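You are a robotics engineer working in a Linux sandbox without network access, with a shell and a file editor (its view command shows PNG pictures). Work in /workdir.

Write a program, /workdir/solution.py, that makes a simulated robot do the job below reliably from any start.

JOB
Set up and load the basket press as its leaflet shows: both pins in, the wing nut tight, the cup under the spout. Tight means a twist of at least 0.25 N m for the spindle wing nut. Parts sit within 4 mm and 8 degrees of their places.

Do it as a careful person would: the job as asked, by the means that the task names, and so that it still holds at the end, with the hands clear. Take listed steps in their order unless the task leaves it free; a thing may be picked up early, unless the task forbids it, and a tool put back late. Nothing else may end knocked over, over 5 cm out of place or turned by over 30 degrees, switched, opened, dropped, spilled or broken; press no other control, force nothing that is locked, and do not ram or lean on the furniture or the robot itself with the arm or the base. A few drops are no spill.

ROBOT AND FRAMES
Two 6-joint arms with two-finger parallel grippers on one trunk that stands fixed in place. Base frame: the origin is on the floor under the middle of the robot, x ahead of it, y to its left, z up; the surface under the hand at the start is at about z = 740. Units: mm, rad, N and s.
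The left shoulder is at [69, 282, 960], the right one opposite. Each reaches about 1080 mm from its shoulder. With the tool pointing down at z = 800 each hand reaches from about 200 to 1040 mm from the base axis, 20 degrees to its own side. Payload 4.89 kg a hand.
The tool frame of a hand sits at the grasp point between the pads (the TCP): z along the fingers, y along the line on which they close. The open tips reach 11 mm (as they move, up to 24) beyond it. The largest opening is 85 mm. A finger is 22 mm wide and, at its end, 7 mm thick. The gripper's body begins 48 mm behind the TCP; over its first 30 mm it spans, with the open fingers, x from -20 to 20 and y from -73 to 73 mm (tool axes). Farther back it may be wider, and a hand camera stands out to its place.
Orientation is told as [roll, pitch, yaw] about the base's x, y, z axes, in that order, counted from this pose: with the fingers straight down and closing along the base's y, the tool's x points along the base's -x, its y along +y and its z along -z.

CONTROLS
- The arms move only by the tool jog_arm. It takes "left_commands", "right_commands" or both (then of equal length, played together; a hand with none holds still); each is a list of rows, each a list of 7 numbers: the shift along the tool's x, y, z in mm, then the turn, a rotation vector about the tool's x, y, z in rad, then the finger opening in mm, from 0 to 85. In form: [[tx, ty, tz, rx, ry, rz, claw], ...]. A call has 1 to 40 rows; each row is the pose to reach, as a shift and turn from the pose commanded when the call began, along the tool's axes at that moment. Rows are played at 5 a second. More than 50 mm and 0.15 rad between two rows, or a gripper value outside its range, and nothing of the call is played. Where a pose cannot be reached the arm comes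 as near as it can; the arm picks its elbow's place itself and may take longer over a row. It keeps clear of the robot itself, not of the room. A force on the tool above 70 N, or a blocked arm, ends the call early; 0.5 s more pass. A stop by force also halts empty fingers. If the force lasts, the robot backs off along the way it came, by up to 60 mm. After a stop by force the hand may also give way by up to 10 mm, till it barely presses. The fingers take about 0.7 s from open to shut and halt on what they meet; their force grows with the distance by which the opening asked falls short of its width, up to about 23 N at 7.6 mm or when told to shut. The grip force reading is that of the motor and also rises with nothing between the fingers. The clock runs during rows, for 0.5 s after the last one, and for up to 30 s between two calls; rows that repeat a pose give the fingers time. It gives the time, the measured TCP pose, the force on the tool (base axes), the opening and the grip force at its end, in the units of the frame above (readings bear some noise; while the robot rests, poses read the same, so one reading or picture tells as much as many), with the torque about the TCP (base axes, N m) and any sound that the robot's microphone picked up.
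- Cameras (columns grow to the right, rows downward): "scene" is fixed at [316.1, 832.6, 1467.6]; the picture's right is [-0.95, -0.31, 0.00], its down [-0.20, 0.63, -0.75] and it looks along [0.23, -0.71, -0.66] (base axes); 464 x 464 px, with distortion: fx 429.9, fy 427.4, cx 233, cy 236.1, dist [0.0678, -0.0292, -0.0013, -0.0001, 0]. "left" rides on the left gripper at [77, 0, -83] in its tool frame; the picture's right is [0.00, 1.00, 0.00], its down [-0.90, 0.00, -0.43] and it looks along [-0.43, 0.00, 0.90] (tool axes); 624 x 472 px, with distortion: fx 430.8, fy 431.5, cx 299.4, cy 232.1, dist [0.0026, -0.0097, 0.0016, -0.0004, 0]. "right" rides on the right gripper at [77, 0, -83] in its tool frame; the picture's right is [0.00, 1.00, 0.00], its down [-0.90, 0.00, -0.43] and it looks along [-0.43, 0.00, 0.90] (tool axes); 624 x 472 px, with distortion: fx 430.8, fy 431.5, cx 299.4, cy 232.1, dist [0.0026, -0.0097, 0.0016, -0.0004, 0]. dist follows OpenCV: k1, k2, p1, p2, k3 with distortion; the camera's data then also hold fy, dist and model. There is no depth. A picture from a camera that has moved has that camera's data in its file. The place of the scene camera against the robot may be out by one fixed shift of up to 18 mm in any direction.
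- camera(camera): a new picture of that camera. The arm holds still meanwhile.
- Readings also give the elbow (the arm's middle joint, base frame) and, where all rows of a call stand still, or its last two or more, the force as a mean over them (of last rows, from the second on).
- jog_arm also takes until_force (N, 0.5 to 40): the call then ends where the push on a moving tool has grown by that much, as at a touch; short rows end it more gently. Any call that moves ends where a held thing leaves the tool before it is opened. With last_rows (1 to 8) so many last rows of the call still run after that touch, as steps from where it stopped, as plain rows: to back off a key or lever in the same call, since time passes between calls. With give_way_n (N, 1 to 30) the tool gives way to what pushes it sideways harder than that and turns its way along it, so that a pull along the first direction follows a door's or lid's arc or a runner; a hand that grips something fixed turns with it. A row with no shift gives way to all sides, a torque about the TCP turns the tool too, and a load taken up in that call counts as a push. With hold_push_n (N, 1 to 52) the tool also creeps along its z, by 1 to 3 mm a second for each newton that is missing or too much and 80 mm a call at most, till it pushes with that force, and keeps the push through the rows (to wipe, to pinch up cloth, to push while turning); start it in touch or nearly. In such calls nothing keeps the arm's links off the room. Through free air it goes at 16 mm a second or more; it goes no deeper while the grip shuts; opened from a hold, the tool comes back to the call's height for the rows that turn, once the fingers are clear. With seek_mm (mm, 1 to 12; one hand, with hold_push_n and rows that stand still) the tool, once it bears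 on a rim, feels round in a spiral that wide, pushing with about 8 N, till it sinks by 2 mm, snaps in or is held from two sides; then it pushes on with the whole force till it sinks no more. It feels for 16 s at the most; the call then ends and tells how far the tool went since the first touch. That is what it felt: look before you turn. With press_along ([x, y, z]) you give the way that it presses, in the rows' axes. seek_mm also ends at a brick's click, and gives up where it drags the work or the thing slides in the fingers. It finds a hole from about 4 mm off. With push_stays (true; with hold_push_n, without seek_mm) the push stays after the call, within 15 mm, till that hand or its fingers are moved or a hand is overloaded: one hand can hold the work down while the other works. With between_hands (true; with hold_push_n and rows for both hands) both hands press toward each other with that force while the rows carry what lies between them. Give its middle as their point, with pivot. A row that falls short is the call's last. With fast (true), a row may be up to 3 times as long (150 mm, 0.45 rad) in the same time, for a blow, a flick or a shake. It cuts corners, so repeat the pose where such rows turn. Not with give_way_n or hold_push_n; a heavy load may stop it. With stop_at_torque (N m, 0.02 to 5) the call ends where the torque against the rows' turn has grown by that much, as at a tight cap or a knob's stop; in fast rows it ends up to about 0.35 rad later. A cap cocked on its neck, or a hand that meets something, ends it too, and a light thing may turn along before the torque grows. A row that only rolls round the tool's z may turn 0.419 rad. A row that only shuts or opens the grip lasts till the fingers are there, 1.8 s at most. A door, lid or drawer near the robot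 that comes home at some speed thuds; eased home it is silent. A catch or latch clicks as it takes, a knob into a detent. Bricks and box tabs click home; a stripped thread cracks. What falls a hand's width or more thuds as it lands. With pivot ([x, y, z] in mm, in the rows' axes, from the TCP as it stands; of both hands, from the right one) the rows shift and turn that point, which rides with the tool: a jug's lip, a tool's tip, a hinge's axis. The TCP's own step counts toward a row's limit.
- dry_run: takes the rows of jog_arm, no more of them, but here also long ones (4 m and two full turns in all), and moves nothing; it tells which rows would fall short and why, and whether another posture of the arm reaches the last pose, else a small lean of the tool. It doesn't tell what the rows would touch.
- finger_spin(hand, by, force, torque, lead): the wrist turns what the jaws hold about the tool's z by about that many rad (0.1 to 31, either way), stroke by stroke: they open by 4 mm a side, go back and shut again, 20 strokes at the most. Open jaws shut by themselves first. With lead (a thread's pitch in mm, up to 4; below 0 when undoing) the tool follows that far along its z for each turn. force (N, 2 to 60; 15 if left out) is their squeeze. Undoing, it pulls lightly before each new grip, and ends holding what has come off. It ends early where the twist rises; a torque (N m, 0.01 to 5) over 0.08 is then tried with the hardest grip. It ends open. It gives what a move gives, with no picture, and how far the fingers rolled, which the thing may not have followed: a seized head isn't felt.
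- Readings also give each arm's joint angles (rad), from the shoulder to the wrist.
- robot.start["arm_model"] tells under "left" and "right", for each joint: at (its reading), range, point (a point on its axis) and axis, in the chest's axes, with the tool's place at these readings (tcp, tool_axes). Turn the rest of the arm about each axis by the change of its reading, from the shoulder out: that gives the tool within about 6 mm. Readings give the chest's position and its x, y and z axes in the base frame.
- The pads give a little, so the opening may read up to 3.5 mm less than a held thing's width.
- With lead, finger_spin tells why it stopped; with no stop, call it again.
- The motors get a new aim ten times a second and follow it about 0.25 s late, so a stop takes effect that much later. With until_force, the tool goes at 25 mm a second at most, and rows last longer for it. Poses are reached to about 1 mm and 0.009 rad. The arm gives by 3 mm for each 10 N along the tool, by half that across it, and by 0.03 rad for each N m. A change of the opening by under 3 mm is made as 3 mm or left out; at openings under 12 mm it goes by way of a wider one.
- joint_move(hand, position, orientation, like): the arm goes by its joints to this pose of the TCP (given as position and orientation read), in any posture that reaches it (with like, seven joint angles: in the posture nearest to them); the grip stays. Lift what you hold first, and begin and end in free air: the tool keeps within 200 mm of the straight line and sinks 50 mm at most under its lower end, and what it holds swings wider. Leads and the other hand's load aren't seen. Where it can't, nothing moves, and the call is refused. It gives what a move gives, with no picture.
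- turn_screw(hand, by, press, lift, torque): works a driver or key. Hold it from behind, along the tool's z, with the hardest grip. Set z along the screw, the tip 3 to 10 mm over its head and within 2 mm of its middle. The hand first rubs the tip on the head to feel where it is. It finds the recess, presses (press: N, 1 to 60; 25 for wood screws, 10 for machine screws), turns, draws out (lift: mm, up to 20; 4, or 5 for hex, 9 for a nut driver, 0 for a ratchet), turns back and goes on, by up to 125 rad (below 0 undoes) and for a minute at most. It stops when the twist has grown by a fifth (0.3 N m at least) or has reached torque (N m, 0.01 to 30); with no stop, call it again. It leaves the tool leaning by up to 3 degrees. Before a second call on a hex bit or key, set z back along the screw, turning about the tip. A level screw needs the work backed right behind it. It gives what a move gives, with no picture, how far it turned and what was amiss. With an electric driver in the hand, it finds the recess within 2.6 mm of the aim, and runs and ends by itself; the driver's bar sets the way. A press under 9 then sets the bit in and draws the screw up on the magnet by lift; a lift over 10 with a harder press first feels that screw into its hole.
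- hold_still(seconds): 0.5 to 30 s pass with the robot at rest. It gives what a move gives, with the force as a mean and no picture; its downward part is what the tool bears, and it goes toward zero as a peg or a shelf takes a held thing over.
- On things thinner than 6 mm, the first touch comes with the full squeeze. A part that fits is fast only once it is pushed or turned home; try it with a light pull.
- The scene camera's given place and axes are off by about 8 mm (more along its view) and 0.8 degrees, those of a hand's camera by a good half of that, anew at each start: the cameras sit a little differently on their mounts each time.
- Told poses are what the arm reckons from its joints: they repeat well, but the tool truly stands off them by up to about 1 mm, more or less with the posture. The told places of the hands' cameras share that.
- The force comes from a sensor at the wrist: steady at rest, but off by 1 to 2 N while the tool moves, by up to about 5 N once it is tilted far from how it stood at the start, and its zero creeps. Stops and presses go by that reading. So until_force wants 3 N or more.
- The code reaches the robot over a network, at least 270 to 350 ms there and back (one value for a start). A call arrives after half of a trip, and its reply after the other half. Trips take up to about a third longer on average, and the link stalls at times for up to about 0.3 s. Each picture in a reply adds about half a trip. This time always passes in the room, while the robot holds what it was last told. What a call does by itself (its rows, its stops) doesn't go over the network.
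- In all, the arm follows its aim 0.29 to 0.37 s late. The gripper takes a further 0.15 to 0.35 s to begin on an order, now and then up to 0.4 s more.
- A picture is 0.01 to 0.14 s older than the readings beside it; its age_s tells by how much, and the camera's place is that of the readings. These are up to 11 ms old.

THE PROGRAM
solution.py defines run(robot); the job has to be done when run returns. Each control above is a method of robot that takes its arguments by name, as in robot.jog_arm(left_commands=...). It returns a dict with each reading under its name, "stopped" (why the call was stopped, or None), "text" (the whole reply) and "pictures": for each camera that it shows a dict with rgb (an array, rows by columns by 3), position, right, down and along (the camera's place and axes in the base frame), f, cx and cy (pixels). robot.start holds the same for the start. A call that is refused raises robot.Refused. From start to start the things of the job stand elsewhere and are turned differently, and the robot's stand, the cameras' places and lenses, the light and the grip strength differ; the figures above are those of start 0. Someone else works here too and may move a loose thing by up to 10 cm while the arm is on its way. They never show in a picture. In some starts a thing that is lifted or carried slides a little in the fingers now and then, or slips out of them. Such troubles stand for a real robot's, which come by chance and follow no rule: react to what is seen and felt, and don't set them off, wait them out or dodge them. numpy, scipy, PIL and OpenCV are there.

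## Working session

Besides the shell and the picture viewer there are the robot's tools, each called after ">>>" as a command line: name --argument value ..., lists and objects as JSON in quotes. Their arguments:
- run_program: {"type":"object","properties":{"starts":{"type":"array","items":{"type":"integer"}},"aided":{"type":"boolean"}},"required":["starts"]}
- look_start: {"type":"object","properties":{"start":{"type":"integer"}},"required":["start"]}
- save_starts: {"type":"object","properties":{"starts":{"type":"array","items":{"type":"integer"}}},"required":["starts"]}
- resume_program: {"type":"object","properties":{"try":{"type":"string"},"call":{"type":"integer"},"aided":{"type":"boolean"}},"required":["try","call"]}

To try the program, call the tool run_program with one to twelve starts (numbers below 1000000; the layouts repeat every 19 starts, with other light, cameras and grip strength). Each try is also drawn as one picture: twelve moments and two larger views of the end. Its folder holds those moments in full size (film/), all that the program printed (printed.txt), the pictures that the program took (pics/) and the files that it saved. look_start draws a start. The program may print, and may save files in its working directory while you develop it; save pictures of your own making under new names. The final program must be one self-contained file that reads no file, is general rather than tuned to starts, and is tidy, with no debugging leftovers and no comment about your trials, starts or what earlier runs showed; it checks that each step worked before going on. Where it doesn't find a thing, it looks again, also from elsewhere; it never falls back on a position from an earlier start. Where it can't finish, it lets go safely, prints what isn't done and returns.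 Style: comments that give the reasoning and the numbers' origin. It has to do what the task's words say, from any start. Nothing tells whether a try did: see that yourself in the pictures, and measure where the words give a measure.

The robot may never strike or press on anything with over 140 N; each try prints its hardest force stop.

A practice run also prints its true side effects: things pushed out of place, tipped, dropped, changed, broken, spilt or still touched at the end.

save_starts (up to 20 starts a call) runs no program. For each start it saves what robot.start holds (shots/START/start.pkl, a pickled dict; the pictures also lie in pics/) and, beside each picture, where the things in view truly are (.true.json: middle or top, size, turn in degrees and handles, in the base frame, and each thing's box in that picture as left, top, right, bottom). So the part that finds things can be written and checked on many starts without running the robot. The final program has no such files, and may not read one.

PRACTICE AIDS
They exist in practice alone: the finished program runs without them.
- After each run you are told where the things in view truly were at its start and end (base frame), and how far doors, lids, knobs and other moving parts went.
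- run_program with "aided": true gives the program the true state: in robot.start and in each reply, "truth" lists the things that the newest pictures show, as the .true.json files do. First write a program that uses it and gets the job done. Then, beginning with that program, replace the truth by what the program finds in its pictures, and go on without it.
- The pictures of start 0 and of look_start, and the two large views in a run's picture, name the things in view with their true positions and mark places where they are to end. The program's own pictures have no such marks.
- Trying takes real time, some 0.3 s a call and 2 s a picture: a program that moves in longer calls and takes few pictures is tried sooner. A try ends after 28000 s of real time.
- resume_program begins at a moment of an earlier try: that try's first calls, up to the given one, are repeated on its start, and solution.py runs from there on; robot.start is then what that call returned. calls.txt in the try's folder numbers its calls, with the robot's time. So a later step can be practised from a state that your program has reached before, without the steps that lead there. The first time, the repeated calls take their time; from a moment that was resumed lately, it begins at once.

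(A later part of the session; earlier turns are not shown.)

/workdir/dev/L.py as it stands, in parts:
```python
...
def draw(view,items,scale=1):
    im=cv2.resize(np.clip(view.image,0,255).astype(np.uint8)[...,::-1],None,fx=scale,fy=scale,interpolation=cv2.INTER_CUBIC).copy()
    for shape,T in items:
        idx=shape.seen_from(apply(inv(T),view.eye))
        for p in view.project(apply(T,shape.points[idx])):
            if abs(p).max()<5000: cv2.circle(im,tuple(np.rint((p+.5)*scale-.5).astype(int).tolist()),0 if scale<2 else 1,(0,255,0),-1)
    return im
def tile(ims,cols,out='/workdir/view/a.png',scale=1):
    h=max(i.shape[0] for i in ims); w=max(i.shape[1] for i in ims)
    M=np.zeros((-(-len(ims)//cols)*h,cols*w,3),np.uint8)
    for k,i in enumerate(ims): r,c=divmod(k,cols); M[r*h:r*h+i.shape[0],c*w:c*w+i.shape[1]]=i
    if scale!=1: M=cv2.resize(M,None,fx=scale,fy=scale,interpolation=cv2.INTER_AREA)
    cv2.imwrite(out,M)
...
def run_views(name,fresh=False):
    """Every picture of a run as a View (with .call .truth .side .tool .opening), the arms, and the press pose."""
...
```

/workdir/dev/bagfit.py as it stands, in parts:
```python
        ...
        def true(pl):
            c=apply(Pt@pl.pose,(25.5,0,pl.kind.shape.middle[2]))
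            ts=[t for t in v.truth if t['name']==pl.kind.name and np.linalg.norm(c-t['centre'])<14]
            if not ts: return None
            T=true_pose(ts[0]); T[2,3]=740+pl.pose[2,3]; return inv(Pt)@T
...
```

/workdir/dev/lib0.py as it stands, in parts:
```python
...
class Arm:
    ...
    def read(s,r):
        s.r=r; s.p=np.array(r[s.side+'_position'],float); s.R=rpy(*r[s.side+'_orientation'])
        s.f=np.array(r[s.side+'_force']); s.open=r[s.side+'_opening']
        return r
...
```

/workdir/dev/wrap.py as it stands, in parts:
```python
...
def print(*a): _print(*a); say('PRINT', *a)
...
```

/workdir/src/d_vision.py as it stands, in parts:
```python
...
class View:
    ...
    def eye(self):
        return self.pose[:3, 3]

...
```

```bash
cd /workdir && grep -v "\] fit\|\] find\|\] climb" runs/035_start113/trace.txt | cut -c1-200 | sed -n 72,110p; cat dev/L.py; sed -n 60,72p runs/035_start113/calls.txt | cut -c1-200; cat runs/035_start113/printed.txt | head -5; python - <<'E'
import glob
print(glob.glob('/workdir/runs/035_start113/*.png')[:3], glob.glob('/workdir/runs/035*113*'), [g for g in glob.glob('/workdir/runs/035_start113/*') if 'fit_' not in g])
E
```

```text
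[200 629s] see_again [ 524.19 -100.69 747.48] ERR [-111.8 16.3 -112.5] TRUE [636.0, -117.0, 860.0] yaw -105.0 tilt 0 (0.1s)
[200 629s] review [ 524.1 -101.88 747.9 ] (2.5s)
[200 629s] PRINT second pin: no grasp was found for the pin
[213 683s] see_again [443.51 199.81 766.07] ERR [-1.5 -1.2 0.1] TRUE [445.0, 201.0, 766.0] yaw -37.0 tilt 0 (0.1s)
[213 683s] see_again [411.97 45.96 766.08] ERR [-1. -0. 0.1] TRUE [413.0, 46.0, 766.0] yaw 85.0 tilt 0 (0.1s)
[213 683s] see_again [ 517.24 -223.3 747.07] ERR [-0.8 -0.3 0.1] TRUE [518.0, -223.0, 747.0] yaw -80.0 tilt 0 (0.2s)
[213 683s] see_again [ 705.63 -231.5 751.47] ERR [-0.4 -0.5 -0.5] TRUE [706.0, -231.0, 752.0] yaw -51.0 tilt 0 (0.1s)
[213 683s] see_again [ 599.28 -233.75 752.77] ERR [-0.7 0.3 -0.2] TRUE [600.0, -234.0, 753.0] yaw -23.0 tilt 0 (0.1s)
[213 683s] see_again [ 408.28 -129.69 752.83] ERR [-0.7 0.3 -0.2] TRUE [409.0, -130.0, 753.0] yaw -163.0 tilt 0 (0.1s)
[213 683s] see_again [ 524.11 -100.91 747.38] ERR [-111.9 16.1 -112.6] TRUE [636.0, -117.0, 860.0] yaw -105.0 tilt 0 (0.1s)
[213 683s] review [ 524.19 -100.69 747.48] (2.6s)
[213 683s] PRINT second pin: no grasp was found for the pin
[226 736s] see_again [411.47 45.99 766.09] ERR [-1.5 -0. 0.1] TRUE [413.0, 46.0, 766.0] yaw 85.0 tilt 0 (0.1s)
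[226 736s] see_again [ 517.1 -223.39 747.07] ERR [-0.9 -0.4 0.1] TRUE [518.0, -223.0, 747.0] yaw -80.0 tilt 0 (0.2s)
[226 736s] see_again [ 705.61 -231.55 751.47] ERR [-0.4 -0.6 -0.5] TRUE [706.0, -231.0, 752.0] yaw -51.0 tilt 0 (0.1s)
[226 736s] see_again [ 599.06 -233.89 752.77] ERR [-0.9 0.1 -0.2] TRUE [600.0, -234.0, 753.0] yaw -23.0 tilt 0 (0.1s)
[226 736s] see_again [ 408.02 -129.67 752.85] ERR [-1. 0.3 -0.2] TRUE [409.0, -130.0, 753.0] yaw -163.0 tilt 0 (0.1s)
[226 736s] see_again [ 524.03 -100.79 747.34] ERR [-112. 16.2 -112.7] TRUE [636.0, -117.0, 860.0] yaw -105.0 tilt 0 (0.1s)
[226 736s] review [ 524.11 -100.91 747.38] (2.6s)
[226 736s] PRINT second pin: no grasp was found for the pin
[239 789s] see_again [443.49 200.92 766.07] ERR [-1.5 -0.1 0.1] TRUE [445.0, 201.0, 766.0] yaw -37.0 tilt 0 (0.1s)
[239 789s] see_again [412.03 46.14 766.09] ERR [-1. 0.1 0.1] TRUE [413.0, 46.0, 766.0] yaw 85.0 tilt 0 (0.1s)
[239 789s] see_again [ 517.31 -223.22 747.07] ERR [-0.7 -0.2 0.1] TRUE [518.0, -223.0, 747.0] yaw -80.0 tilt 0 (0.1s)
[239 789s] see_again [ 705.56 -231.43 751.47] ERR [-0.4 -0.4 -0.5] TRUE [706.0, -231.0, 752.0] yaw -51.0 tilt 0 (0.1s)
[239 789s] see_again [ 599.2 -233.83 752.77] ERR [-0.8 0.2 -0.2] TRUE [600.0, -234.0, 753.0] yaw -23.0 tilt 0 (0.1s)
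[239 789s] see_again [ 408.52 -129.45 752.88] ERR [-0.5 0.5 -0.1] TRUE [409.0, -130.0, 753.0] yaw -163.0 tilt 0 (0.1s)
[239 789s] see_again [ 524.04 -100.81 747.19] ERR [-112. 16.2 -112.8] TRUE [636.0, -117.0, 860.0] yaw -105.0 tilt 0 (0.1s)
[239 789s] review [ 524.03 -100.79 747.34] (2.4s)
[239 789s] PRINT second pin: no grasp was found for the pin
[252 841s] see_again [442.59 200.79 766.07] ERR [-2.4 -0.2 0.1] TRUE [445.0, 201.0, 766.0] yaw -37.0 tilt 0 (0.1s)
[252 841s] see_again [411.55 45.77 766.1 ] ERR [-1.5 -0.2 0.1] TRUE [413.0, 46.0, 766.0] yaw 85.0 tilt 0 (0.1s)
[252 841s] see_again [ 517.09 -223.34 747.07] ERR [-0.9 -0.3 0.1] TRUE [518.0, -223.0, 747.0] yaw -80.0 tilt 0 (0.1s)
[252 841s] see_again [ 705.53 -231.5 751.47] ERR [-0.5 -0.5 -0.5] TRUE [706.0, -231.0, 752.0] yaw -51.0 tilt 0 (0.1s)
[252 841s] see_again [ 599. -233.74 752.77] ERR [-1. 0.3 -0.2] TRUE [600.0, -234.0, 753.0] yaw -23.0 tilt 0 (0.1s)
[252 841s] see_again [ 408.1 -129.51 752.9 ] ERR [-0.9 0.5 -0.1] TRUE [409.0, -130.0, 753.0] yaw -163.0 tilt 0 (0.1s)
[252 841s] see_again [ 519.98 -101.05 747.07] ERR [-116. 16. -112.9] TRUE [636.0, -117.0, 860.0] yaw -105.0 tilt 0 (0.1s)
[252 841s] review [ 524.04 -100.81 747.19] (2.3s)
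[252 841s] PRINT second pin: no grasp was found for the pin
[265 894s] see_again [411.85 46.31 766.11] ERR [-1.2 0.3 0.1] TRUE [413.0, 46.0, 766.0] yaw 85.0 tilt 0 (0.1s)
# load the sources into one namespace, plus helpers for offline work
import pickle,glob,json,sys,time,os
for _f in sorted(glob.glob('/workdir/src/[a-z]_*.py')): exec(compile(open(_f).read(),_f,'exec'))
np.set_printoptions(precision=2,suppress=True,linewidth=170)
Z66=np.zeros((6,6))
def load_survey(n):
    L=pickle.load(open(f'/workdir/dev/surv/{n}.pkl','rb'))
    lens={s:Lens() for s in('left','right','scene')}
    views=[View(l['pic'],lens[l['side']],Z66,[(FINGER,l['tool']@T) for T in finger_poses(85)] if 'tool' in l else []) for l in L]
    truth={}
    for f in glob.glob(f'/workdir/shots/{n}/pics/*.true.json'):
        for t in json.load(open(f))['things']: truth[(t['name'],tuple(t['centre']))]=t
    for l in L:
        for t in l['truth'] or []: truth[(t['name'],tuple(t['centre']))]=t
    return views,lens,list(truth.values())
def draw(view,items,scale=1):
    im=cv2.resize(np.clip(view.image,0,255).astype(np.uint8)[...,::-1],None,fx=scale,fy=scale,interpolation=cv2.INTER_CUBIC).copy()
    for shape,T in items:
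        idx=shape.seen_from(apply(inv(T),view.eye))
        for p in view.project(apply(T,shape.points[idx])):
            if abs(p).max()<5000: cv2.circle(im,tuple(np.rint((p+.5)*scale-.5).astype(int).tolist()),0 if scale<2 else 1,(0,255,0),-1)
    return im
def tile(ims,cols,out='/workdir/view/a.png',scale=1):
    h=max(i.shape[0] for i in ims); w=max(i.shape[1] for i in ims)
    M=np.zeros((-(-len(ims)//cols)*h,cols*w,3),np.uint8)
    for k,i in enumerate(ims): r,c=divmod(k,cols); M[r*h:r*h+i.shape[0],c*w:c*w+i.shape[1]]=i
    if scale!=1: M=cv2.resize(M,None,fx=scale,fy=scale,interpolation=cv2.INTER_AREA)
    cv2.imwrite(out,M)
def calibrated_survey(n):
    views,lens,truth=load_survey(n)
    P,offs=pickle.load(open('/workdir/dev/surv/cal.pkl','rb'))[n]
    for k in lens: lens[k].offset=offs[k]
    return views,lens,truth,P
def true_pose(t):
    x,y,z=t['centre']; a=np.radians(t['yaw']); n=t['name']
    if 'half' in n and 'board' not in n: return flat(x,y,740,a+np.pi/2)@flat(-26)
    if 'bag' in n: return flat(x,y,740,a+np.pi/2)@flat(-25.5)
    if 'board' in n: return flat(x,y,740,a+np.pi/2)@flat(-25.5)
    if n=='press block': return flat(x,y,740,a-np.pi/2)
    if n=='basket pin': return flat(x,y,z,a-np.pi/2)@pose(turn=(0,np.pi/2,0))@flat(z=7)
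    return flat(x,y,740,a)
class _R: pass
def run_views(name,fresh=False):
    """Every picture of a run as a View (with .call .truth .side .tool .opening), the arms, and the press pose."""
    s,L=pickle.load(open(f'/workdir/runs/{name}/log.pkl','rb')); r=_R(); r.start=s; w=World(740.)
    arms={k:Arm(r,k,w) for k in('left','right')}; arms['left'].other,arms['right'].other=arms['right'],arms['left']
    out=[]
    for i,(n,k,rep) in enumerate(L):
        if n=='camera':
            a=arms[k['camera']]; v=View(rep['pictures'][a.side],a.lens,a.screws,a.fingers()+a.other.fingers())
            v.call,v.truth,v.side,v.told_tool,v.opening=i+1,rep.get('truth'),a.side,a.told,a.opening; out.append(v)
        elif rep:
            for a in arms.values(): a.note(rep)
    f=f'/workdir/runs/{name}/cal.pkl'
    if fresh or not os.path.exists(f):
        V=out[:22]; learn_wood(V[:12],740); P=Chart(V[:12],*AREA,740).matches(THE_PRESS,THE_PRESS.rests[0])[0]; P=fit(PRESS,P,V[:12],(5,5,0.01,1e-5,1e-5,0.04))[0]
        P,s1=calibrate(P,V[:12],(6,3,1.5)); P,s2=calibrate(P,V,(4,2,1,0)); pickle.dump((P,s1,s2,[vars(a.lens) for a in arms.values()]),open(f,'wb'))
    P,s1,s2,ls=pickle.load(open(f,'rb'))
    for a,l in zip(arms.values(),ls): vars(a.lens).update(l)
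    for v in out: v.tool=v.lens.correction(v.screws)@v.told_tool
    return out,arms,P,(s1,s2)
60 221.3 s camera
61 225.7 s jog_arm
62 226.1 s camera
63 237.9 s jog_arm
64 241.6 s jog_arm
65 241.9 s camera
66 248.7 s jog_arm
67 249.0 s camera
68 254.0 s jog_arm
69 257.6 s jog_arm
70 257.9 s camera
71 265.2 s jog_arm
72 271.0 s jog_arm
second pin: no grasp was found for the pin
second pin: no grasp was found for the pin
second pin: no grasp was found for the pin
second pin: no grasp was found for the pin
second pin: no grasp was found for the pin
['/workdir/runs/035_start113/fit_265_087_bag.png', '/workdir/runs/035_start113/fit_278_096_nut.png', '/workdir/runs/035_start113/fit_138_032_pin.png'] ['/workdir/runs/035_start113'] ['/workdir/runs/035_start113/state1.pkl', '/workdir/runs/035_start113/film', '/workdir/runs/035_start113/state0.pkl', '/workdir/runs/035_start113/calls.txt', '/workdir/runs/035_start113/state3.pkl', '/workdir/runs/035_start113/solution.py', '/workdir/runs/035_start113/trace.txt', '/workdir/runs/035_start113/printed.txt', '/workdir/runs/035_start113/state2.pkl', '/workdir/runs/035_start113/pics', '/workdir/runs/035_start113/log.pkl', '/workdir/runs/035_start113/film.png']
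```

```bash
cd /workdir && cat > /tmp/a.py <<'E'
exec(open('/workdir/dev/L.py').read())
V,arms,P,s=run_views('035_start113')
for v in V[:32]: print(v.call,v.side,v.eye.round(), [ (t['centre'],t['yaw'],t['tilt']) for t in (v.truth or []) if t['name']=='basket pin'])
ims=[draw(v,[]) for v in V if v.call in (51,53,55,65,67,70)]
tile(ims,3,scale=0.7)
s,L=pickle.load(open('/workdir/runs/035_start113/log.pkl','rb'))
print(L[67][2]['text'][:900])
E
python /tmp/a.py
```

```text
3 left [ 401.  451. 1231.] [([685.0, -320.0, 747.0], -168.0, 90), ([736.0, -82.0, 750.0], 131.0, 97)]
5 left [ 423.  129. 1231.] [([685.0, -320.0, 747.0], -168.0, 90), ([736.0, -82.0, 750.0], 131.0, 97)]
7 left [ 630.   85. 1229.] [([685.0, -320.0, 747.0], -168.0, 90), ([736.0, -82.0, 750.0], 131.0, 97)]
9 left [ 744.  232. 1174.] [([685.0, -320.0, 747.0], -168.0, 90), ([736.0, -82.0, 750.0], 131.0, 97)]
11 left [ 712.  432. 1195.] [([685.0, -320.0, 747.0], -168.0, 90), ([736.0, -82.0, 750.0], 131.0, 97)]
13 left [ 605.  431. 1222.] [([685.0, -320.0, 747.0], -168.0, 90), ([736.0, -82.0, 750.0], 131.0, 97)]
16 right [ 400. -448. 1230.] [([685.0, -320.0, 747.0], -168.0, 90), ([736.0, -82.0, 750.0], 131.0, 97)]
18 right [ 418. -131. 1231.] [([685.0, -320.0, 747.0], -168.0, 90), ([736.0, -82.0, 750.0], 131.0, 97)]
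20 right [ 630.  -81. 1227.] [([685.0, -320.0, 747.0], -168.0, 90), ([736.0, -82.0, 750.0], 131.0, 97)]
22 right [ 742. -230. 1171.] [([685.0, -320.0, 747.0], -168.0, 90), ([736.0, -82.0, 750.0], 131.0, 97)]
24 right [ 710. -430. 1191.] [([685.0, -320.0, 747.0], -168.0, 90), ([736.0, -82.0, 750.0], 131.0, 97)]
26 right [ 605. -427. 1220.] [([685.0, -320.0, 747.0], -168.0, 90), ([736.0, -82.0, 750.0], 131.0, 97)]
28 right [ 661. -140. 1016.] [([685.0, -320.0, 747.0], -168.0, 90), ([736.0, -82.0, 750.0], 131.0, 97)]
31 right [ 491.  -41. 1015.] [([685.0, -320.0, 747.0], -168.0, 90), ([736.0, -82.0, 750.0], 131.0, 97)]
33 right [ 621.  -11. 1043.] [([685.0, -320.0, 747.0], -168.0, 90), ([736.0, -82.0, 750.0], 131.0, 97)]
35 right [ 544.   64. 1011.] [([685.0, -320.0, 747.0], -168.0, 90), ([736.0, -82.0, 750.0], 131.0, 97)]
37 right [ 725.  -41. 1010.] [([685.0, -320.0, 747.0], -168.0, 90), ([736.0, -82.0, 750.0], 131.0, 97)]
40 left [ 496.   20. 1011.] [([685.0, -320.0, 747.0], -168.0, 90), ([736.0, -82.0, 750.0], 131.0, 97)]
42 left [ 724.  -41. 1010.] [([685.0, -320.0, 747.0], -168.0, 90), ([736.0, -82.0, 750.0], 131.0, 97)]
44 left [ 544. -145. 1012.] [([685.0, -320.0, 747.0], -168.0, 90), ([736.0, -82.0, 750.0], 131.0, 97)]
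46 left [ 603.   73. 1015.] [([685.0, -320.0, 747.0], -168.0, 90), ([736.0, -82.0, 750.0], 131.0, 97)]
49 left [ 491.  -39. 1014.] [([685.0, -320.0, 747.0], -168.0, 90), ([736.0, -82.0, 750.0], 131.0, 97)]
51 left [577. 565. 964.] [([685.0, -320.0, 747.0], -168.0, 90), ([736.0, -82.0, 750.0], 131.0, 97)]
53 left [689. 755. 962.] [([685.0, -320.0, 747.0], -168.0, 90), ([736.0, -82.0, 750.0], 131.0, 97)]
55 left [736. 601. 958.] [([685.0, -320.0, 747.0], -168.0, 90), ([736.0, -82.0, 750.0], 131.0, 97)]
58 right [ 756. -515.  941.] [([685.0, -320.0, 747.0], -168.0, 90), ([736.0, -82.0, 750.0], 131.0, 97)]
60 right [ 991. -516.  940.] [([685.0, -320.0, 747.0], -168.0, 90), ([736.0, -82.0, 750.0], 131.0, 97)]
62 right [ 876. -397.  941.] [([685.0, -320.0, 747.0], -168.0, 90), ([736.0, -82.0, 750.0], 131.0, 97)]
65 left [517. 639. 958.] [([685.0, -320.0, 747.0], -168.0, 90), ([736.0, -82.0, 750.0], 131.0, 97)]
67 left [752. 640. 959.] [([685.0, -320.0, 747.0], -168.0, 90), ([736.0, -82.0, 750.0], 131.0, 97)]
70 left [631. 522. 958.] [([685.0, -320.0, 747.0], -168.0, 90), ([736.0, -82.0, 750.0], 131.0, 97)]
73 left [ 695.  251. 1004.] [([685.0, -320.0, 747.0], -168.0, 90), ([736.0, -82.0, 750.0], 131.0, 97)]
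clock: 254.0
left_position: [640.2, 699.5, 874.2]
left_orientation: [0.285, 0.871, 1.88]
left_force: [-2.6, -2.9, 4.3]
left_wrist_torque: [-0.13, 0.04, 0.37]
left_opening: 85.2
left_grasp_force: 0.2
left_joint angles: [-0.85, 0.824, 0.0, 1.152, 1.19, 1.065, 0.684]
left_elbow: [271.0, 649.9, 1249.0]
right_position: [339.2, -599.1, 1138.8]
right_orientation: [-0.005, -0.004, 0.0]
right_force: [0.3, 0.6, -0.2]
right_wrist_torque: [-0.08, 0.03, 0.0]
right_opening: 85.2
right_grasp_force: 0.2
right_joint angles: [-0.984, -0.457, 0.0, 1.929, 1.477, 1.571, -0.984]
right_elbow: [-38.0, -259.9, 1341.1]
left joints allow a turn about the tool's z of: [3.665, -2.269]
chest position: [-0.1, -0.1, 959.9]
chest axes: [[1.0, 0.0, 0.0001], [0.0, 1.0, 0.0002], [-0.0001, -0.0002, 1.0]]
stops so far: 1, the hardest at 87 N
stopped in row 18 (left hand): the force on the tool passed its limit at 87 N (the r
```

View /workdir/runs/035_start113/film.png

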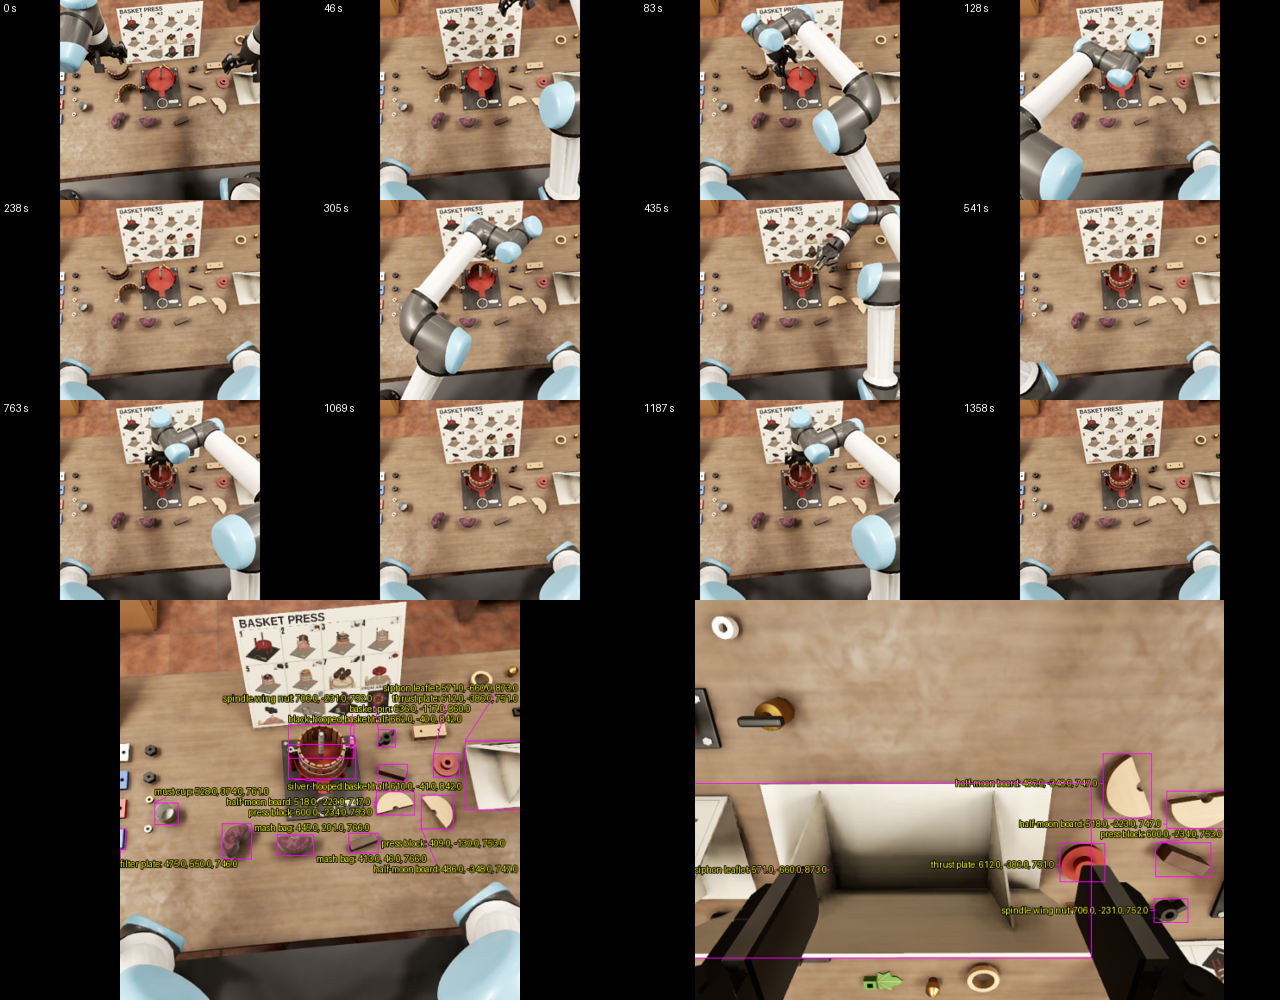

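View /workdir/view/a.png

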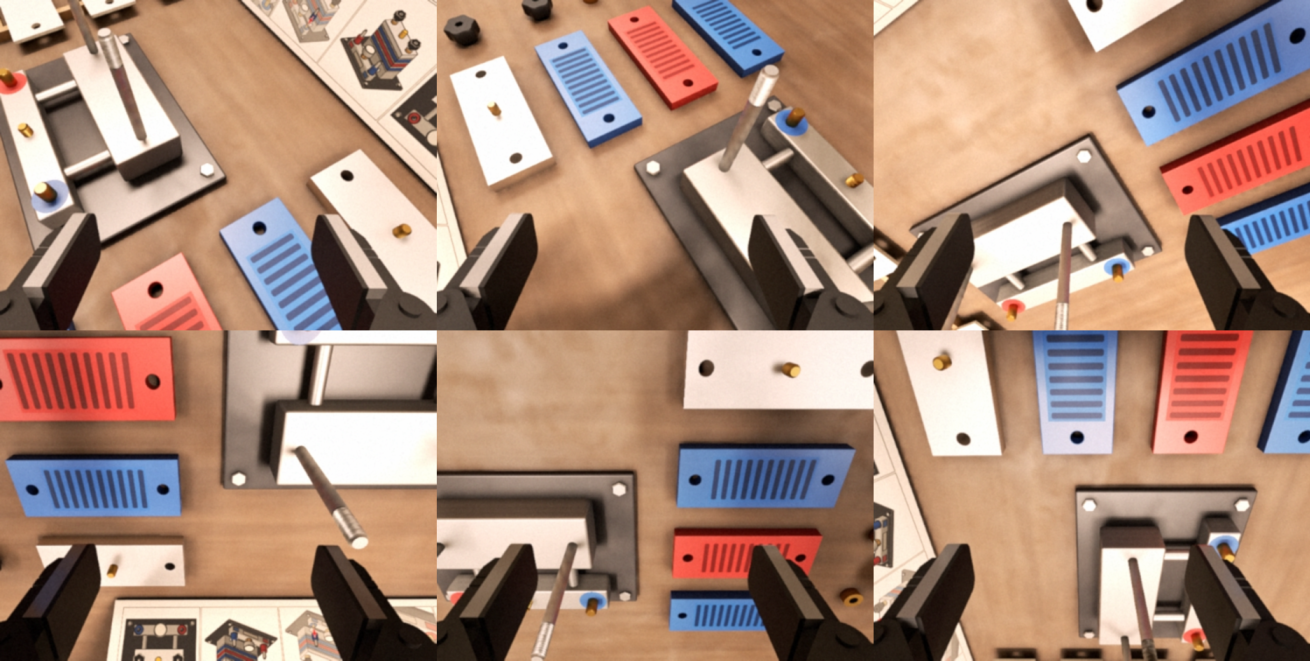

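```bash
cd /workdir && cat src/e_find.py src/f_hunt.py
```

```text
# --------------------------------------------------------------------------------------
# Finding: the pictures are laid out as maps of level planes, and each kind's outline is
# slid and turned over the maps of the heights at which its edges lie.
# --------------------------------------------------------------------------------------
class Rest:
    """A shape as it lies on the table with one of its directions down, and its edges from above."""

    def __init__(self, shape, down, period, cell):
        self.period = period if abs(down[2]) == 1 else 2 * np.pi
        self.pose = shape.grounded(pose(turn=unit(np.cross(UP, down) + 1e-9 * X) * np.arccos(-down[2])))
        seen = shape.seen_from(apply(inv(self.pose), 3000 * UP))
        points, along = apply(self.pose, shape.points[seen]), shape.along[seen] @ self.pose[:3, :3].T
        points[:, 2] = np.round(points[:, 2] / (3 * cell)) * 3 * cell
        share = (points[:, 2] == points[:, 2:]).mean(1)
        keep = (np.abs(along[:, 2]) < 0.5) & (share > 0.1)  # level edges, at the main heights
        self.points, self.headings = points[keep], np.arctan2(along[keep, 1], along[keep, 0])


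class Kind:
    """A sort of thing: its shape, its colours, and how often it repeats in a turn (0: it is round).

    patches: points on it, with the tint that they show against the table's and its scatter.
    falls: the other directions of its frame that may point down after a fall.
    bar: the least quality of a find. True ones have 0.4 to 0.75, look-alikes up to 0.4.
    """

    def __init__(self, name, shape, patches, repeats=1, down=-UP, falls=(), cell=2.0, bar=0.39):
        self.name, self.shape, self.patches = name, shape, patches
        self.repeats, self.cell, self.bar = repeats, cell, bar
        self.rests = [Rest(shape, unit(way), repeats and 2 * np.pi / repeats, cell) for way in (down, *falls)]
        self.rest = self.rests[0].pose
        # Of a fallen part only the points within its body still show its colour, in any shade.
        self.cores = [(spots - 5 * UP, middle, np.multiply(scatter, (1.5, 1, 1))) for spots, middle, scatter in patches
                      if (spots - 5 * UP > shape.low).all() and (spots - 5 * UP < shape.high).all()]

    def upright(self, T):
        return tilt_of(T @ inv(self.rest)) < 0.25

    def plainest(self, T):
        """Of the poses that are all the same for this shape, the one that is nearest to upright."""
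        if self.shape is PIN or not self.repeats:
            return T @ flat(yaw=np.arctan2(-T[2, 1], -T[2, 0]))
        if self.shape in (BAG, BOARD, BLOCK) and T[2, 2] < 0:
            return T @ about(self.shape.middle, np.pi * X)
        return T

    def likeness(self, poses, views, masks, anyhow=False):
        """From 0 to 1 for each pose: how well the colours there suit this kind."""
        poses, result = np.array(poses), 1.0
        patches = self.cores if anyhow or not self.upright(poses[0]) else self.patches
        for spots, middle, scatter in patches:
            points = spots @ poses[:, :3, :3].swapaxes(1, 2) + poses[:, None, :3, 3]
            total, count = 0.03, 0.1  # what no view shows is in doubt
            for view, mask in zip(views, masks):
                seen = cv2.remap(mask, view.project(points).astype(np.float32), None, cv2.INTER_NEAREST)
                misfit = (((view.tints(points) - middle) / scatter) ** 2).sum(2)
                total, count = total + (seen / (1 + misfit / 12) ** 2).mean(1), count + seen.mean(1)
            result = result * total / count
        return result ** (1 / len(patches))


def ring(radius, z, sweep=np.pi, y=0.0, count=10):
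    return np.c_[arc(radius, -sweep, sweep, (0, y), count), np.full(count, z)]


def half_kind(name, lug_top, lug_tint):
    lugs = np.vstack([ring(5.8, lug_top, y=y) for y in (-POST_Y, POST_Y)])
    # With its hollow side down, a half leans on its lugs.
    return Kind(name, basket_half(lug_top), [(lugs, lug_tint, (0.2, 0.06, 0.06))],
                falls=(UP, X, (-1, 0, -0.2)), cell=3.0, bar=0.3)


# The tints are medians over hand pictures in many lights. Glossy things scatter widely.
GREY, GREY_SCATTER = (-0.18, 0.13), (0.05, 0.05)
BLACK_HALF = half_kind("black-hooped half", BLACK_LUG_TOP, (-0.35, -0.11, 0.11))
SILVER_HALF = half_kind("silver-hooped half", SILVER_LUG_TOP, (0.55, -0.2, 0.17))
HALVES = (BLACK_HALF, SILVER_HALF)
MASH_BAG = Kind(
    "mash bag", BAG,
    [(ring(radius, BAG_HEIGHT, 1.1), (-0.3, 0.2, 0.27), (0.2, 0.07, 0.04)) for radius in (20, 36)],
    falls=(X, -X), cell=3.0, bar=0.15)
HALF_MOON = Kind(
    "half-moon board", BOARD, [(ring(30, BOARD_HEIGHT, 1.3), (0.45, -0.12, 0), (0.17, 0.06, 0.08))],
    falls=(X, -X), cell=3.0)
PRESS_BLOCK = Kind(
    "press block", BLOCK,
    [(np.linspace((-28, 0, 26), (28, 0, 26), 9), (-0.1, -0.05, 0.07), (0.4, 0.09, 0.06))]
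    + [(np.linspace((-30, y, 0), (30, y, 0), 9), (-0.2, 0, 0), (0.4, 0.06, 0.06)) for y in (-30, 30)],
    repeats=2, falls=(Y, X))
THRUST_PLATE = Kind(
    "thrust plate", PLATE, [(ring(27, 8), (0.1, 0.38, 0.11), (0.35, 0.22, 0.05))], repeats=0, falls=(UP,))
WING_NUT = Kind(
    "wing nut", NUT, [(ring(11, 22), (-0.3, *GREY), (0.35, *GREY_SCATTER))],
    repeats=2, falls=(UP, Y, (0.33, 1, 0), (-0.33, 1, 0)))  # on its side it rocks from wing to wing
MUST_CUP = Kind(
    "cup", CUP, [(ring(12, 32), (0.2, *GREY), (0.3, *GREY_SCATTER))], repeats=0, falls=(UP, (1, 0, -0.068)))
BASKET_PIN = Kind(
    "pin", PIN,
    [(np.linspace((-2, -4, 9), (-2, 4, 9), 7), (0.2, 0, -0.45), (0.3, 0.1, 0.17)),
     (np.linspace((0, 0, -24), (0, 0, -6), 7), (0.45, *GREY), (0.3, *GREY_SCATTER))],
    down=X, falls=(UP,))
PIN_HOLDER = Kind("pin block", PIN_BLOCK, [(ring(12, 22), (0.42, -0.1, -0.03), (0.17, 0.06, 0.08))], repeats=2)
THE_PRESS = Kind("press", PRESS, [(ring(40, FLOOR), (0.1, 0.4, 0.11), (0.4, 0.3, 0.08))], cell=5.0)
EASEL_REST = pose((-96.5, 0, 0), (np.pi / 2, 0, 0))


def shows_brass(T, views):
    """Whether a pin's head at T is yellow: its blueness is -0.6 or less. A bare lug has its outline, but is grey."""
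    return any(np.percentile(view.tints(apply(T, ring(5, 4)[None]))[..., 2], 25) < -0.4 for view in views)


def best_turns(maps, points, values, cell, period):
    """Slide and turn points over the maps of their heights; per cell, the best sum and its yaw.

    values(yaw) gives the vector that each point is multiplied with.
    """
    radius = np.linalg.norm(points[:, :2], axis=1).max()
    half, turns = int(radius / cell) + 2, int(period * radius / (2 * cell)) + 1
    maps = {z: cv2.copyMakeBorder(field, *[half] * 4, cv2.BORDER_CONSTANT) for z, field in maps.items()}
    best, best_yaw = -np.inf, 0.0
    for yaw in np.arange(turns) * period / turns:
        cells, weights, score = np.rint(turned(points[:, :2], yaw) / cell).astype(int) + half, values(yaw), 0
        for z, field in maps.items():
            pattern, here = np.zeros((2 * half + 1, 2 * half + 1, *field.shape[2:]), np.float32), points[:, 2] == z
            np.add.at(pattern, tuple(cells[here].T), weights[here])
            score = score + cv2.matchTemplate(field, pattern, cv2.TM_CCORR) / len(points)
        best, best_yaw = np.maximum(best, score), np.where(score > best, yaw, best_yaw)
    return best, best_yaw


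class Chart:
    """Bird's-eye maps of the part of the table between two corners, made from several views."""

    def __init__(self, views, low, high, table, others=()):
        self.views, self.low, self.high, self.table, self.others = views, low, high, table, others
        self.masks = [view.open_pixels(others) for view in views]
        self.layers = {}

    def grid(self, cell, height=0.0):
        x, y = np.meshgrid(*(np.arange(self.low[k], self.high[k], cell) for k in (0, 1)), indexing="ij")
        return np.dstack([x, y, np.full(x.shape, self.table + height)])

    def laid_out(self, cell, height):
        """Each view's image on the plane at that height, and where on it the view has sight."""
        points = self.grid(cell, height)
        for view, mask in zip(self.views, self.masks):
            pixels = view.project(points).astype(np.float32)
            blur = 0.35 * cell * view.focal[0] / max(view.eye[2] - points[0, 0, 2], 100)
            yield (cv2.remap(cv2.GaussianBlur(view.image, (0, 0), blur), pixels, None, cv2.INTER_LINEAR),
                   cv2.erode(cv2.remap(mask, pixels, None, cv2.INTER_NEAREST), None))

    def edges(self, cell, height):
        """Per cell the edge there, as a vector at twice its angle and at most 1 long."""
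        if (cell, height) not in self.layers:
            total, count = 0, 0
            for colour, seen in self.laid_out(cell, height):
                x, y = (cv2.Sobel(colour, -1, *order, scale=1 / 8) for order in ((0, 1), (1, 0)))
                edge = np.dstack([(y * y - x * x).sum(2), -2 * (x * y).sum(2)])
                edge /= np.linalg.norm(edge, axis=2, keepdims=True) + (2.5 * EDGE_FLOOR) ** 2
                total, count = total + edge * seen[..., None], count + seen[..., None]
            self.layers[cell, height] = np.float16(total / np.maximum(count, 1))
        return np.float32(self.layers[cell, height])

    def matches(self, kind, rest):
        """Poses of a kind on the table that suit the edges and the colours, the likeliest first."""
        def doubled(yaw):
            return np.c_[np.cos(2 * (rest.headings + yaw)), np.sin(2 * (rest.headings + yaw))]

        maps = {z: self.edges(kind.cell, z) for z in set(rest.points[:, 2])}
        best, yaws = best_turns(maps, rest.points, doubled, kind.cell, rest.period)
        peaks = np.nonzero((best == ndimage.maximum_filter(best, 3)) & (best > 0.08))
        poses = [flat(*place, yaw) @ rest.pose for place, yaw in zip(self.grid(kind.cell)[peaks], yaws[peaks])]
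        if not poses:
            return []
        scores = best[peaks] * np.hstack([kind.likeness(some, self.views, self.masks) for some in batches(poses, 2000)])
        return [poses[k] for k in np.argsort(-scores)[:300] if scores[k] > 0.15 * scores.max()]

    def find(self, kind, others, rests, tries=10):
        """(quality, pose) of what looks like a kind and overlaps none of the others, the best first."""
        found, spread = [], (1.5 * kind.cell, 1.5 * kind.cell, 0.01, 1e-5, 1e-5, 0.12)
        for rest in rests:
            tried = []
            for guess in self.matches(kind, rest):
                repeated = any(d < 10 and a < 0.3 for d, a in (gap(guess, T) for T in tried))
                if len(tried) < tries and not repeated and not overlaps(kind.shape, guess, others):
                    tried.append(guess)
                    T, support = fit(kind.shape, guess, self.views, spread, others)
                    found.append((support * kind.likeness([T], self.views, self.masks)[0] ** 0.5, T))
        kept = []
        for quality, T in sorted(found, key=lambda pair: -pair[0]):
            if not overlaps(kind.shape, T, others + [(kind.shape, U) for _, U in kept]):
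                kept.append((quality, T))
        return kept

    def easel(self):
        """The pose of the easel whose outline covers most white paper and least table, or None."""
        views, votes = [view.coarser(4) for view in self.views], []
        for view, mask in zip(views, self.masks):
            bright, red, blue = np.moveaxis(tint(view.image) - view.lens.wood, -1, 0)
            # Paper is 0.22 to 0.38 bluer than the wood, worn wood up to 0.15. Dark print says
            # nothing, nor does the olive shade behind the panel.
            paper, wood = np.abs(blue - red - 0.31) < 0.13, (blue - red < 0.15) & (red > -0.08)
            votes.append((paper - 2.0 * wood) * (bright > -0.4) * cv2.resize(mask, view.size, interpolation=cv2.INTER_NEAREST))
        corners = apply(EASEL_REST, [(x, z, y) for x, z in ((0, 0), (193, 0), (151, 265)) for y in (-210, 210)])

        def covered(poses, penalty=2.0):
            points, total = np.array([apply(T, corners) for T in poses]), 0
            for view, vote in zip(views, votes):
                weights = np.maximum(vote, -penalty).ravel()
                total += np.array([cv2.fillConvexPoly(np.zeros_like(vote), cv2.convexHull(pixels), 1).ravel() @ weights
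                                   for pixels in np.clip(view.project(points), -2e4, 2e4).astype(np.int32)])
            return total

        rng = np.random.default_rng(0)
        tries = rng.uniform((*self.low, self.table, 0), (*self.high, self.table, 2 * np.pi), (2000, 4))
        for scatter in (90, 70, 50, 35, 20, 12, 6):  # mm; while it is wide, a near miss costs little
            kept = tries[np.argsort(-covered([flat(*row) for row in tries], 35 / scatter))[:30]]
            tries = kept[rng.integers(30, size=600)] + rng.normal(size=(600, 4)) * scatter * (1, 1, 0, 1 / 200)
            tries[:200, 3] += rng.integers(4, size=200) * np.pi / 2
            tries[-30:] = kept
        scores = covered([flat(*row) for row in tries])
        if scores.max() < 700:  # pixels; the end of an easel at the border of one view has more
            return None
        # The outline hardly tells front from back; the edges do.
        return max((fit(EASEL, flat(*tries[scores.argmax()]) @ flat(yaw=turn) @ EASEL_REST, self.views,
                        (10, 10, 0.01, 1e-5, 1e-5, 0.05), self.others) for turn in (0, np.pi)),
                   key=lambda pair: pair[1] * covered([pair[0] @ inv(EASEL_REST)])[0])[0]

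    def bare(self, parts, cell=4.0):
        """Places on the table, and the bare room round each once the given parts are gone."""
        places, odd, plain = self.grid(cell), 0, 0
        for view, (colour, seen) in zip(self.views, self.laid_out(cell, 0)):
            tints = tint(colour) - view.lens.wood
            slope = np.hypot(*np.gradient(tints[..., 0]))
            strange = (np.abs(tints[..., 1:]).max(2) > 0.09) | (slope > 0.1)
            odd, plain = odd + seen * strange, plain + seen * ~strange
        free = plain > odd
        for part in parts:  # with its shadow and what it hides
            free |= np.linalg.norm((places - part.middle)[..., :2], axis=2) < part.shape.radius + 12
        return places, ndimage.distance_transform_edt(np.pad(free, 1))[1:-1, 1:-1] * cell


def overlaps(shape, T, others):
    """Whether a good part of the shape would lie in one of the (shape, pose) pairs, or the reverse."""
    def sunk(distances):
        return (distances < -1.5).mean() > 0.1 or (distances < 2).mean() > 0.5

    return any(sunk(a.distance(apply(D, b.points[::5])))
               for other, U in others
               if np.linalg.norm(apply(T, shape.middle) - apply(U, other.middle)) < shape.radius + other.radius
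               for a, b, D in ((shape, other, inv(T) @ U), (other, shape, inv(U) @ T)))


def learn_wood(views, table):
    """Note each camera's tint of the table, which fills most of what it sees."""
    spots = np.array([(x, y, table) for x in range(400, 900, 10) for y in range(-450, 450, 10)])
    for lens in {view.lens for view in views}:
        seen = [view.sample(view.project(spots)[None])[0][view.shows(spots)] for view in views if view.lens is lens]
        lens.wood = tint(np.median(np.vstack(seen), 0))


# --------------------------------------------------------------------------------------
# Finding again: a part that has fallen may lie anyhow, and on anything. It is sought
# among the edges that neither the survey's pictures nor the known things account for.
# --------------------------------------------------------------------------------------
SPHERE = Rotation.random(400, 0).apply(UP)  # directions some 10 degrees apart


@functools.lru_cache(maxsize=None)
def sketches(shape):
    """For each direction of SPHERE, the indices of 40 edge points that show from there."""
    seen = (shape.seen_from(shape.middle + 300 * way) for way in SPHERE)
    return np.array([index[np.linspace(0, len(index) - 1, 40).astype(int)] for index in seen])


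def changes(view, old, table, gone):
    """From 0 to 1 per pixel: how much a view differs from an older one from the same place.

    gone: the (shape, pose) pairs that have left since. All counts as new where they were.
    """
    pixels = old.project(view.on_plane(np.dstack(np.meshgrid(*map(np.arange, view.size))), table + 20))
    before, now = (cv2.GaussianBlur(tint(image), (0, 0), 1) for image in (old.sample(pixels), view.image))
    now -= np.median(now - before, (0, 1))  # the exposure follows what is in view
    square = np.ones((5, 5), np.uint8)  # the pictures match to within two pixels
    excess = now - np.clip(now, cv2.erode(before, square), cv2.dilate(before, square))
    # Brightness counts little, since shadows change it as well.
    change = cv2.dilate(np.clip(np.linalg.norm(excess / (0.3, 0.06, 0.06), axis=2) - 0.3, 0, 1), square)
    return np.float16(np.where(view.open_pixels(gone), change, np.maximum(change, 0.7)) * old.frames(pixels))


class Clues:
    """A view's unexplained edges, and for eight directions the distance to the nearest of them."""

    def __init__(self, view, shape, others):
        self.view, self.shape, self.mask = view, shape, view.open_pixels()
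        known = np.zeros_like(self.mask)
        for other, T in others:
            points = apply(T, other.points[other.seen_from(apply(inv(T), view.eye))])
            u, v = np.rint(view.project(points[view.shows(points, others)])).astype(int).T
            known[v, u] = 1
        self.weight = np.float16(view.news * self.mask * (1 - 0.8 * cv2.dilate(known, np.ones((5, 5), np.uint8))))
        colour, blur = (tint(view.image) * HUE_WEIGHTS, 1.5) if shape.by_hue else (view.image, 0.5)
        x, y = (cv2.Sobel(cv2.GaussianBlur(np.float32(colour), (0, 0), blur), -1, *order) for order in ((1, 0), (0, 1)))
        floor = 8 * EDGE_FLOOR  # Sobel gives eight times the slope
        edges = cv2.Canny(np.int16(x), np.int16(y), 0.5 * floor, 1.5 * floor, L2gradient=True)
        self.edges = (edges > 0) & (self.weight > 0.1)
        heading = np.arctan2(-2 * (x * y).sum(2), (y * y - x * x).sum(2)) / 2
        lines = (self.edges & (np.abs(wrap(heading - k * np.pi / 8, np.pi)) < 0.3) for k in range(8))
        distances = (cv2.distanceTransform(np.uint8(~line), cv2.DIST_L2, 3) for line in lines)
        self.thirds = np.dstack([cv2.convertScaleAbs(distance, alpha=3) for distance in distances])  # of a pixel

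    def spots(self, table, rng):
        """Points at random heights on the sight lines of the edges, the more the newer these are."""
        v, u = np.nonzero(self.edges)
        pixels = np.repeat(np.c_[u, v], 8, axis=0)
        share = self.weight[pixels[:, 1], pixels[:, 0]] ** 2 * ((self.view.eye[2] - table) / 500) ** 2
        pixels = pixels[rng.random(len(pixels)) < share]
        return self.view.on_plane(pixels, table + rng.exponential(45, len(pixels)))

    def hits(self, poses, width):
        """Per pose, how many of its 40 points lie within about width mm of an edge, and how many are in view."""
        view, shape, turns = self.view, self.shape, poses[:, :3, :3]
        sight = view.eye - poses[:, :3, 3] - turns @ shape.middle
        index = sketches(shape)[((sight[:, None] @ turns)[:, 0] @ SPHERE.T).argmax(1)]
        points = shape.points[index] @ turns.swapaxes(1, 2) + poses[:, None, :3, 3]
        pixels = view.project(points)
        along = view.project(points + shape.along[index] @ turns.swapaxes(1, 2)) - pixels
        heading = np.rint(np.arctan2(along[..., 1], along[..., 0]) * 8 / np.pi).astype(int) % 8
        u, v = np.moveaxis(np.clip(np.rint(pixels).astype(int), 0, view.size - 1), -1, 0)
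        miss = self.thirds[v, u, heading] / 3 * np.linalg.norm(sight, axis=1)[:, None] / view.focal[0]
        return (np.float32(self.weight[v, u]) ** 0.5 / (1 + (miss / width) ** 2)).sum(1), self.mask[v, u].sum(1)


class Hunt:
    """The search for a kind in some views, among the known (shape, pose) pairs."""

    def __init__(self, kind, views, table, others):
        self.kind, self.views, self.table, self.others = kind, views, table, others
        self.clues, self.rng = [Clues(view, kind.shape, others) for view in views], np.random.default_rng(0)
        self.spots = np.zeros((0, 3))
        for clues in self.clues:
            spots = clues.spots(table, self.rng)
            heights = np.min([spots[:, 2] - table] + [shape.distance(apply(inv(T), spots)) for shape, T in others], 0)
            spots = spots[(heights > 0) & (heights < 25)]  # a part rests on something
            self.spots = np.vstack([self.spots, spots[clues.view.shows(spots, others)]])

    def varied(self, poses, twists):
        """The poses shifted along the base's axes, and turned about the shape's middle."""
        middle, out = self.kind.shape.middle, poses.copy()
        out[:, :3, :3] = Rotation.from_rotvec(twists[:, 3:]).as_matrix() @ poses[:, :3, :3]
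        out[:, :3, 3] += twists[:, :3] + (poses - out)[:, :3, :3] @ middle
        return out

    def sunk(self, poses):
        """How far the shape would reach into the table at each pose."""
        corners = self.kind.shape.corners
        bottom = (poses[:, 2, :3] @ corners[::len(corners) // 40 + 1].T).min(1) + poses[:, 2, 3]
        return np.maximum(self.table - bottom, 0)

    def scores(self, poses, width):
        hit, seen = np.sum([clues.hits(poses, width) for clues in self.clues], axis=0)
        likeness = self.kind.likeness(poses, self.views, [clues.mask for clues in self.clues], anyhow=True)
        return hit / (seen + 20) * likeness ** 0.5 / (1 + (self.sunk(poses) / (2 * width)) ** 2)

    def climb(self, spots, count=16000):
        """The best (score, pose) near some spots: of many random poses the better ones are varied, ever less."""
        rng, shape, size = self.rng, self.kind.shape, self.kind.shape.radius
        rests = [shifted(T, -apply(T, shape.middle)) for rest in self.kind.rests
                 for T in (flat(yaw=yaw) @ rest.pose for yaw in np.arange(90) * np.pi / 45)]
        poses = self.varied(rng.choice(rests, count), np.c_[
            rng.choice(spots, count) + rng.normal(size=(count, 3)) * size * (0.3, 0.3, 0.15),
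            rng.normal(size=(count, 3)) * rng.choice([0, 0.2, 0.7], (count, 1))])
        poses[:, 2, 3] += self.sunk(poses)
        scores = np.hstack([self.scores(some, 0.12 * size) for some in batches(poses, 4000)])
        for keep, share in ((240, 0.12), (160, 0.1), (100, 0.08), (60, 0.06), (40, 0.045), (30, 0.03), (20, 0.02)):
            parents = poses[np.argsort(-scores)[:keep]]
            poses = np.tile(parents, (5000 // keep, 1, 1))
            twists = rng.normal(size=(len(poses), 6)) * rng.uniform(0.3, 1.2, (len(poses), 1)) * np.repeat((size, 1.7), 3)
            poses = np.vstack([parents, self.varied(poses, share * twists)])
            scores = self.scores(poses, max(0.7 * share * size, 1.0))
            best = scores.reshape(-1, keep).argmax(0) * keep + np.arange(keep)
            poses, scores = poses[best], scores[best]
        return scores.max(), poses[scores.argmax()]

    def leads(self, least):
        """Poses in which the kind may lie, the likeliest first. True ones score 0.2 to 0.6."""
        spots, shape = self.spots, self.kind.shape
        while len(spots) > 20:
            score, T = self.climb(spots)
            if score < least:
                return
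            yield T
            for clues in self.clues:  # its edges are not to count again
                clues.weight *= clues.view.open_pixels([(shape, T)])
            spots = spots[np.linalg.norm((spots - apply(T, shape.middle))[:, :2], axis=1) > shape.radius + 25]

    def possible(self, T):
        """Whether a part can lie at T: on a known thing, or so low that the table or some clutter bears it."""
        shape = self.kind.shape
        points = apply(T, shape.points[::5])
        borne = any(other.distance(apply(inv(U), points)).min() < 4 for other, U in self.others)
        return (borne or points[:, 2].min() < self.table + 30) and not overlaps(shape, T, self.others)

    def identify(self, lead, views):
        """The (quality, pose) of the part near a lead, as some close views have it."""
        kind, shape, masks = self.kind, self.kind.shape, [view.open_pixels() for view in views]

        def rated(T, spread=(2, 2, 2, 0.06, 0.06, 0.06)):
            T, support = fit(shape, T, views, spread, self.others)
            likeness = kind.likeness([T], views, masks, anyhow=True)[0]
            return support * likeness ** 0.5 * self.possible(T), kind.plainest(T)

        def best(finds):
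            return max(finds, key=lambda pair: pair[0] + 0.03 * kind.upright(pair[1]))

        point, size = apply(lead, shape.middle), shape.high - shape.low
        near = self.spots[np.linalg.norm((self.spots - point)[:, :2], axis=1) < shape.radius + 25]
        quality, T = rated(lead)
        for spots in (np.vstack([near, point]), [point]) * 2:
            quality, T = best([(quality, T), rated(self.climb(spots)[1])])
            if quality > kind.bar:
                break
        # A part may look almost the same when it is turned so as to fill the same box, or on by a few staves.
        twins = [T @ about(shape.middle, turn.as_rotvec()) @ flat(yaw=staves * np.pi / 10)
                 for turn in Rotation.create_group("O") if np.abs(np.abs(turn.apply(size)) - size).max() < 7
                 for staves in (range(-3, 4) if kind in HALVES else [0])]
        quality, T = best(map(rated, twins))
        # If it looks as well standing on the table, it is taken to do so.
        standing = flat(z=self.table, yaw=yaw_of(T @ inv(kind.rest))) @ kind.rest
        standing = shifted(standing, (apply(T, shape.middle) - apply(standing, shape.middle)) * (1, 1, 0))
        standing = rated(standing, (2, 2, 0.01, 1e-5, 1e-5, 0.06))
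        return standing if standing[0] > quality - 0.04 else (quality, T)
```

```bash
cd /workdir && cat > /tmp/a.py <<'E'
import json,glob,pickle,collections,numpy as np,os
KIT=('basket press','half','mash bag','press block','thrust plate','spindle wing nut','must cup','basket pin','pin block')
seen=collections.defaultdict(dict)
for n in range(19):
    for f in glob.glob(f'/workdir/shots/{n}/pics/*.true.json'):
        for t in json.load(open(f))['things']: seen[n][(t['name'],tuple(t['centre']))]=t
    f=f'/workdir/dev/surv/{n}.pkl'
    if os.path.exists(f):
        for l in pickle.load(open(f,'rb')):
            for t in l['truth'] or []: seen[n][(t['name'],tuple(t['centre']))]=t
print(next(iter(seen[0].values())))
for n in range(19):
    out=[]
    for t in seen[n].values():
        top=t['centre'][2]+t['size'][2]/2-740
        if top>45 and 'leaflet' not in t['name'] and not any(k in t['name'] for k in KIT): out.append((t['name'],t['centre'][:2],t['size'],round(top)))
    print(n,out)
pickle.dump(dict(seen),open('/workdir/dev/alltruth.pkl','wb'))
E
python /tmp/a.py
```

```text
{'name': 'black-hooped basket half', 'centre': [758.0, 398.0, 776.0], 'size': [170.0, 68.0, 72.0], 'yaw': -54.0, 'tilt': 0, 'foot_top_z': [740.0, 812.0]}
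0 []
1 []
2 []
3 []
4 []
5 []
6 []
7 []
8 []
9 []
10 []
11 []
12 []
13 []
14 []
15 []
16 []
17 []
18 []
```

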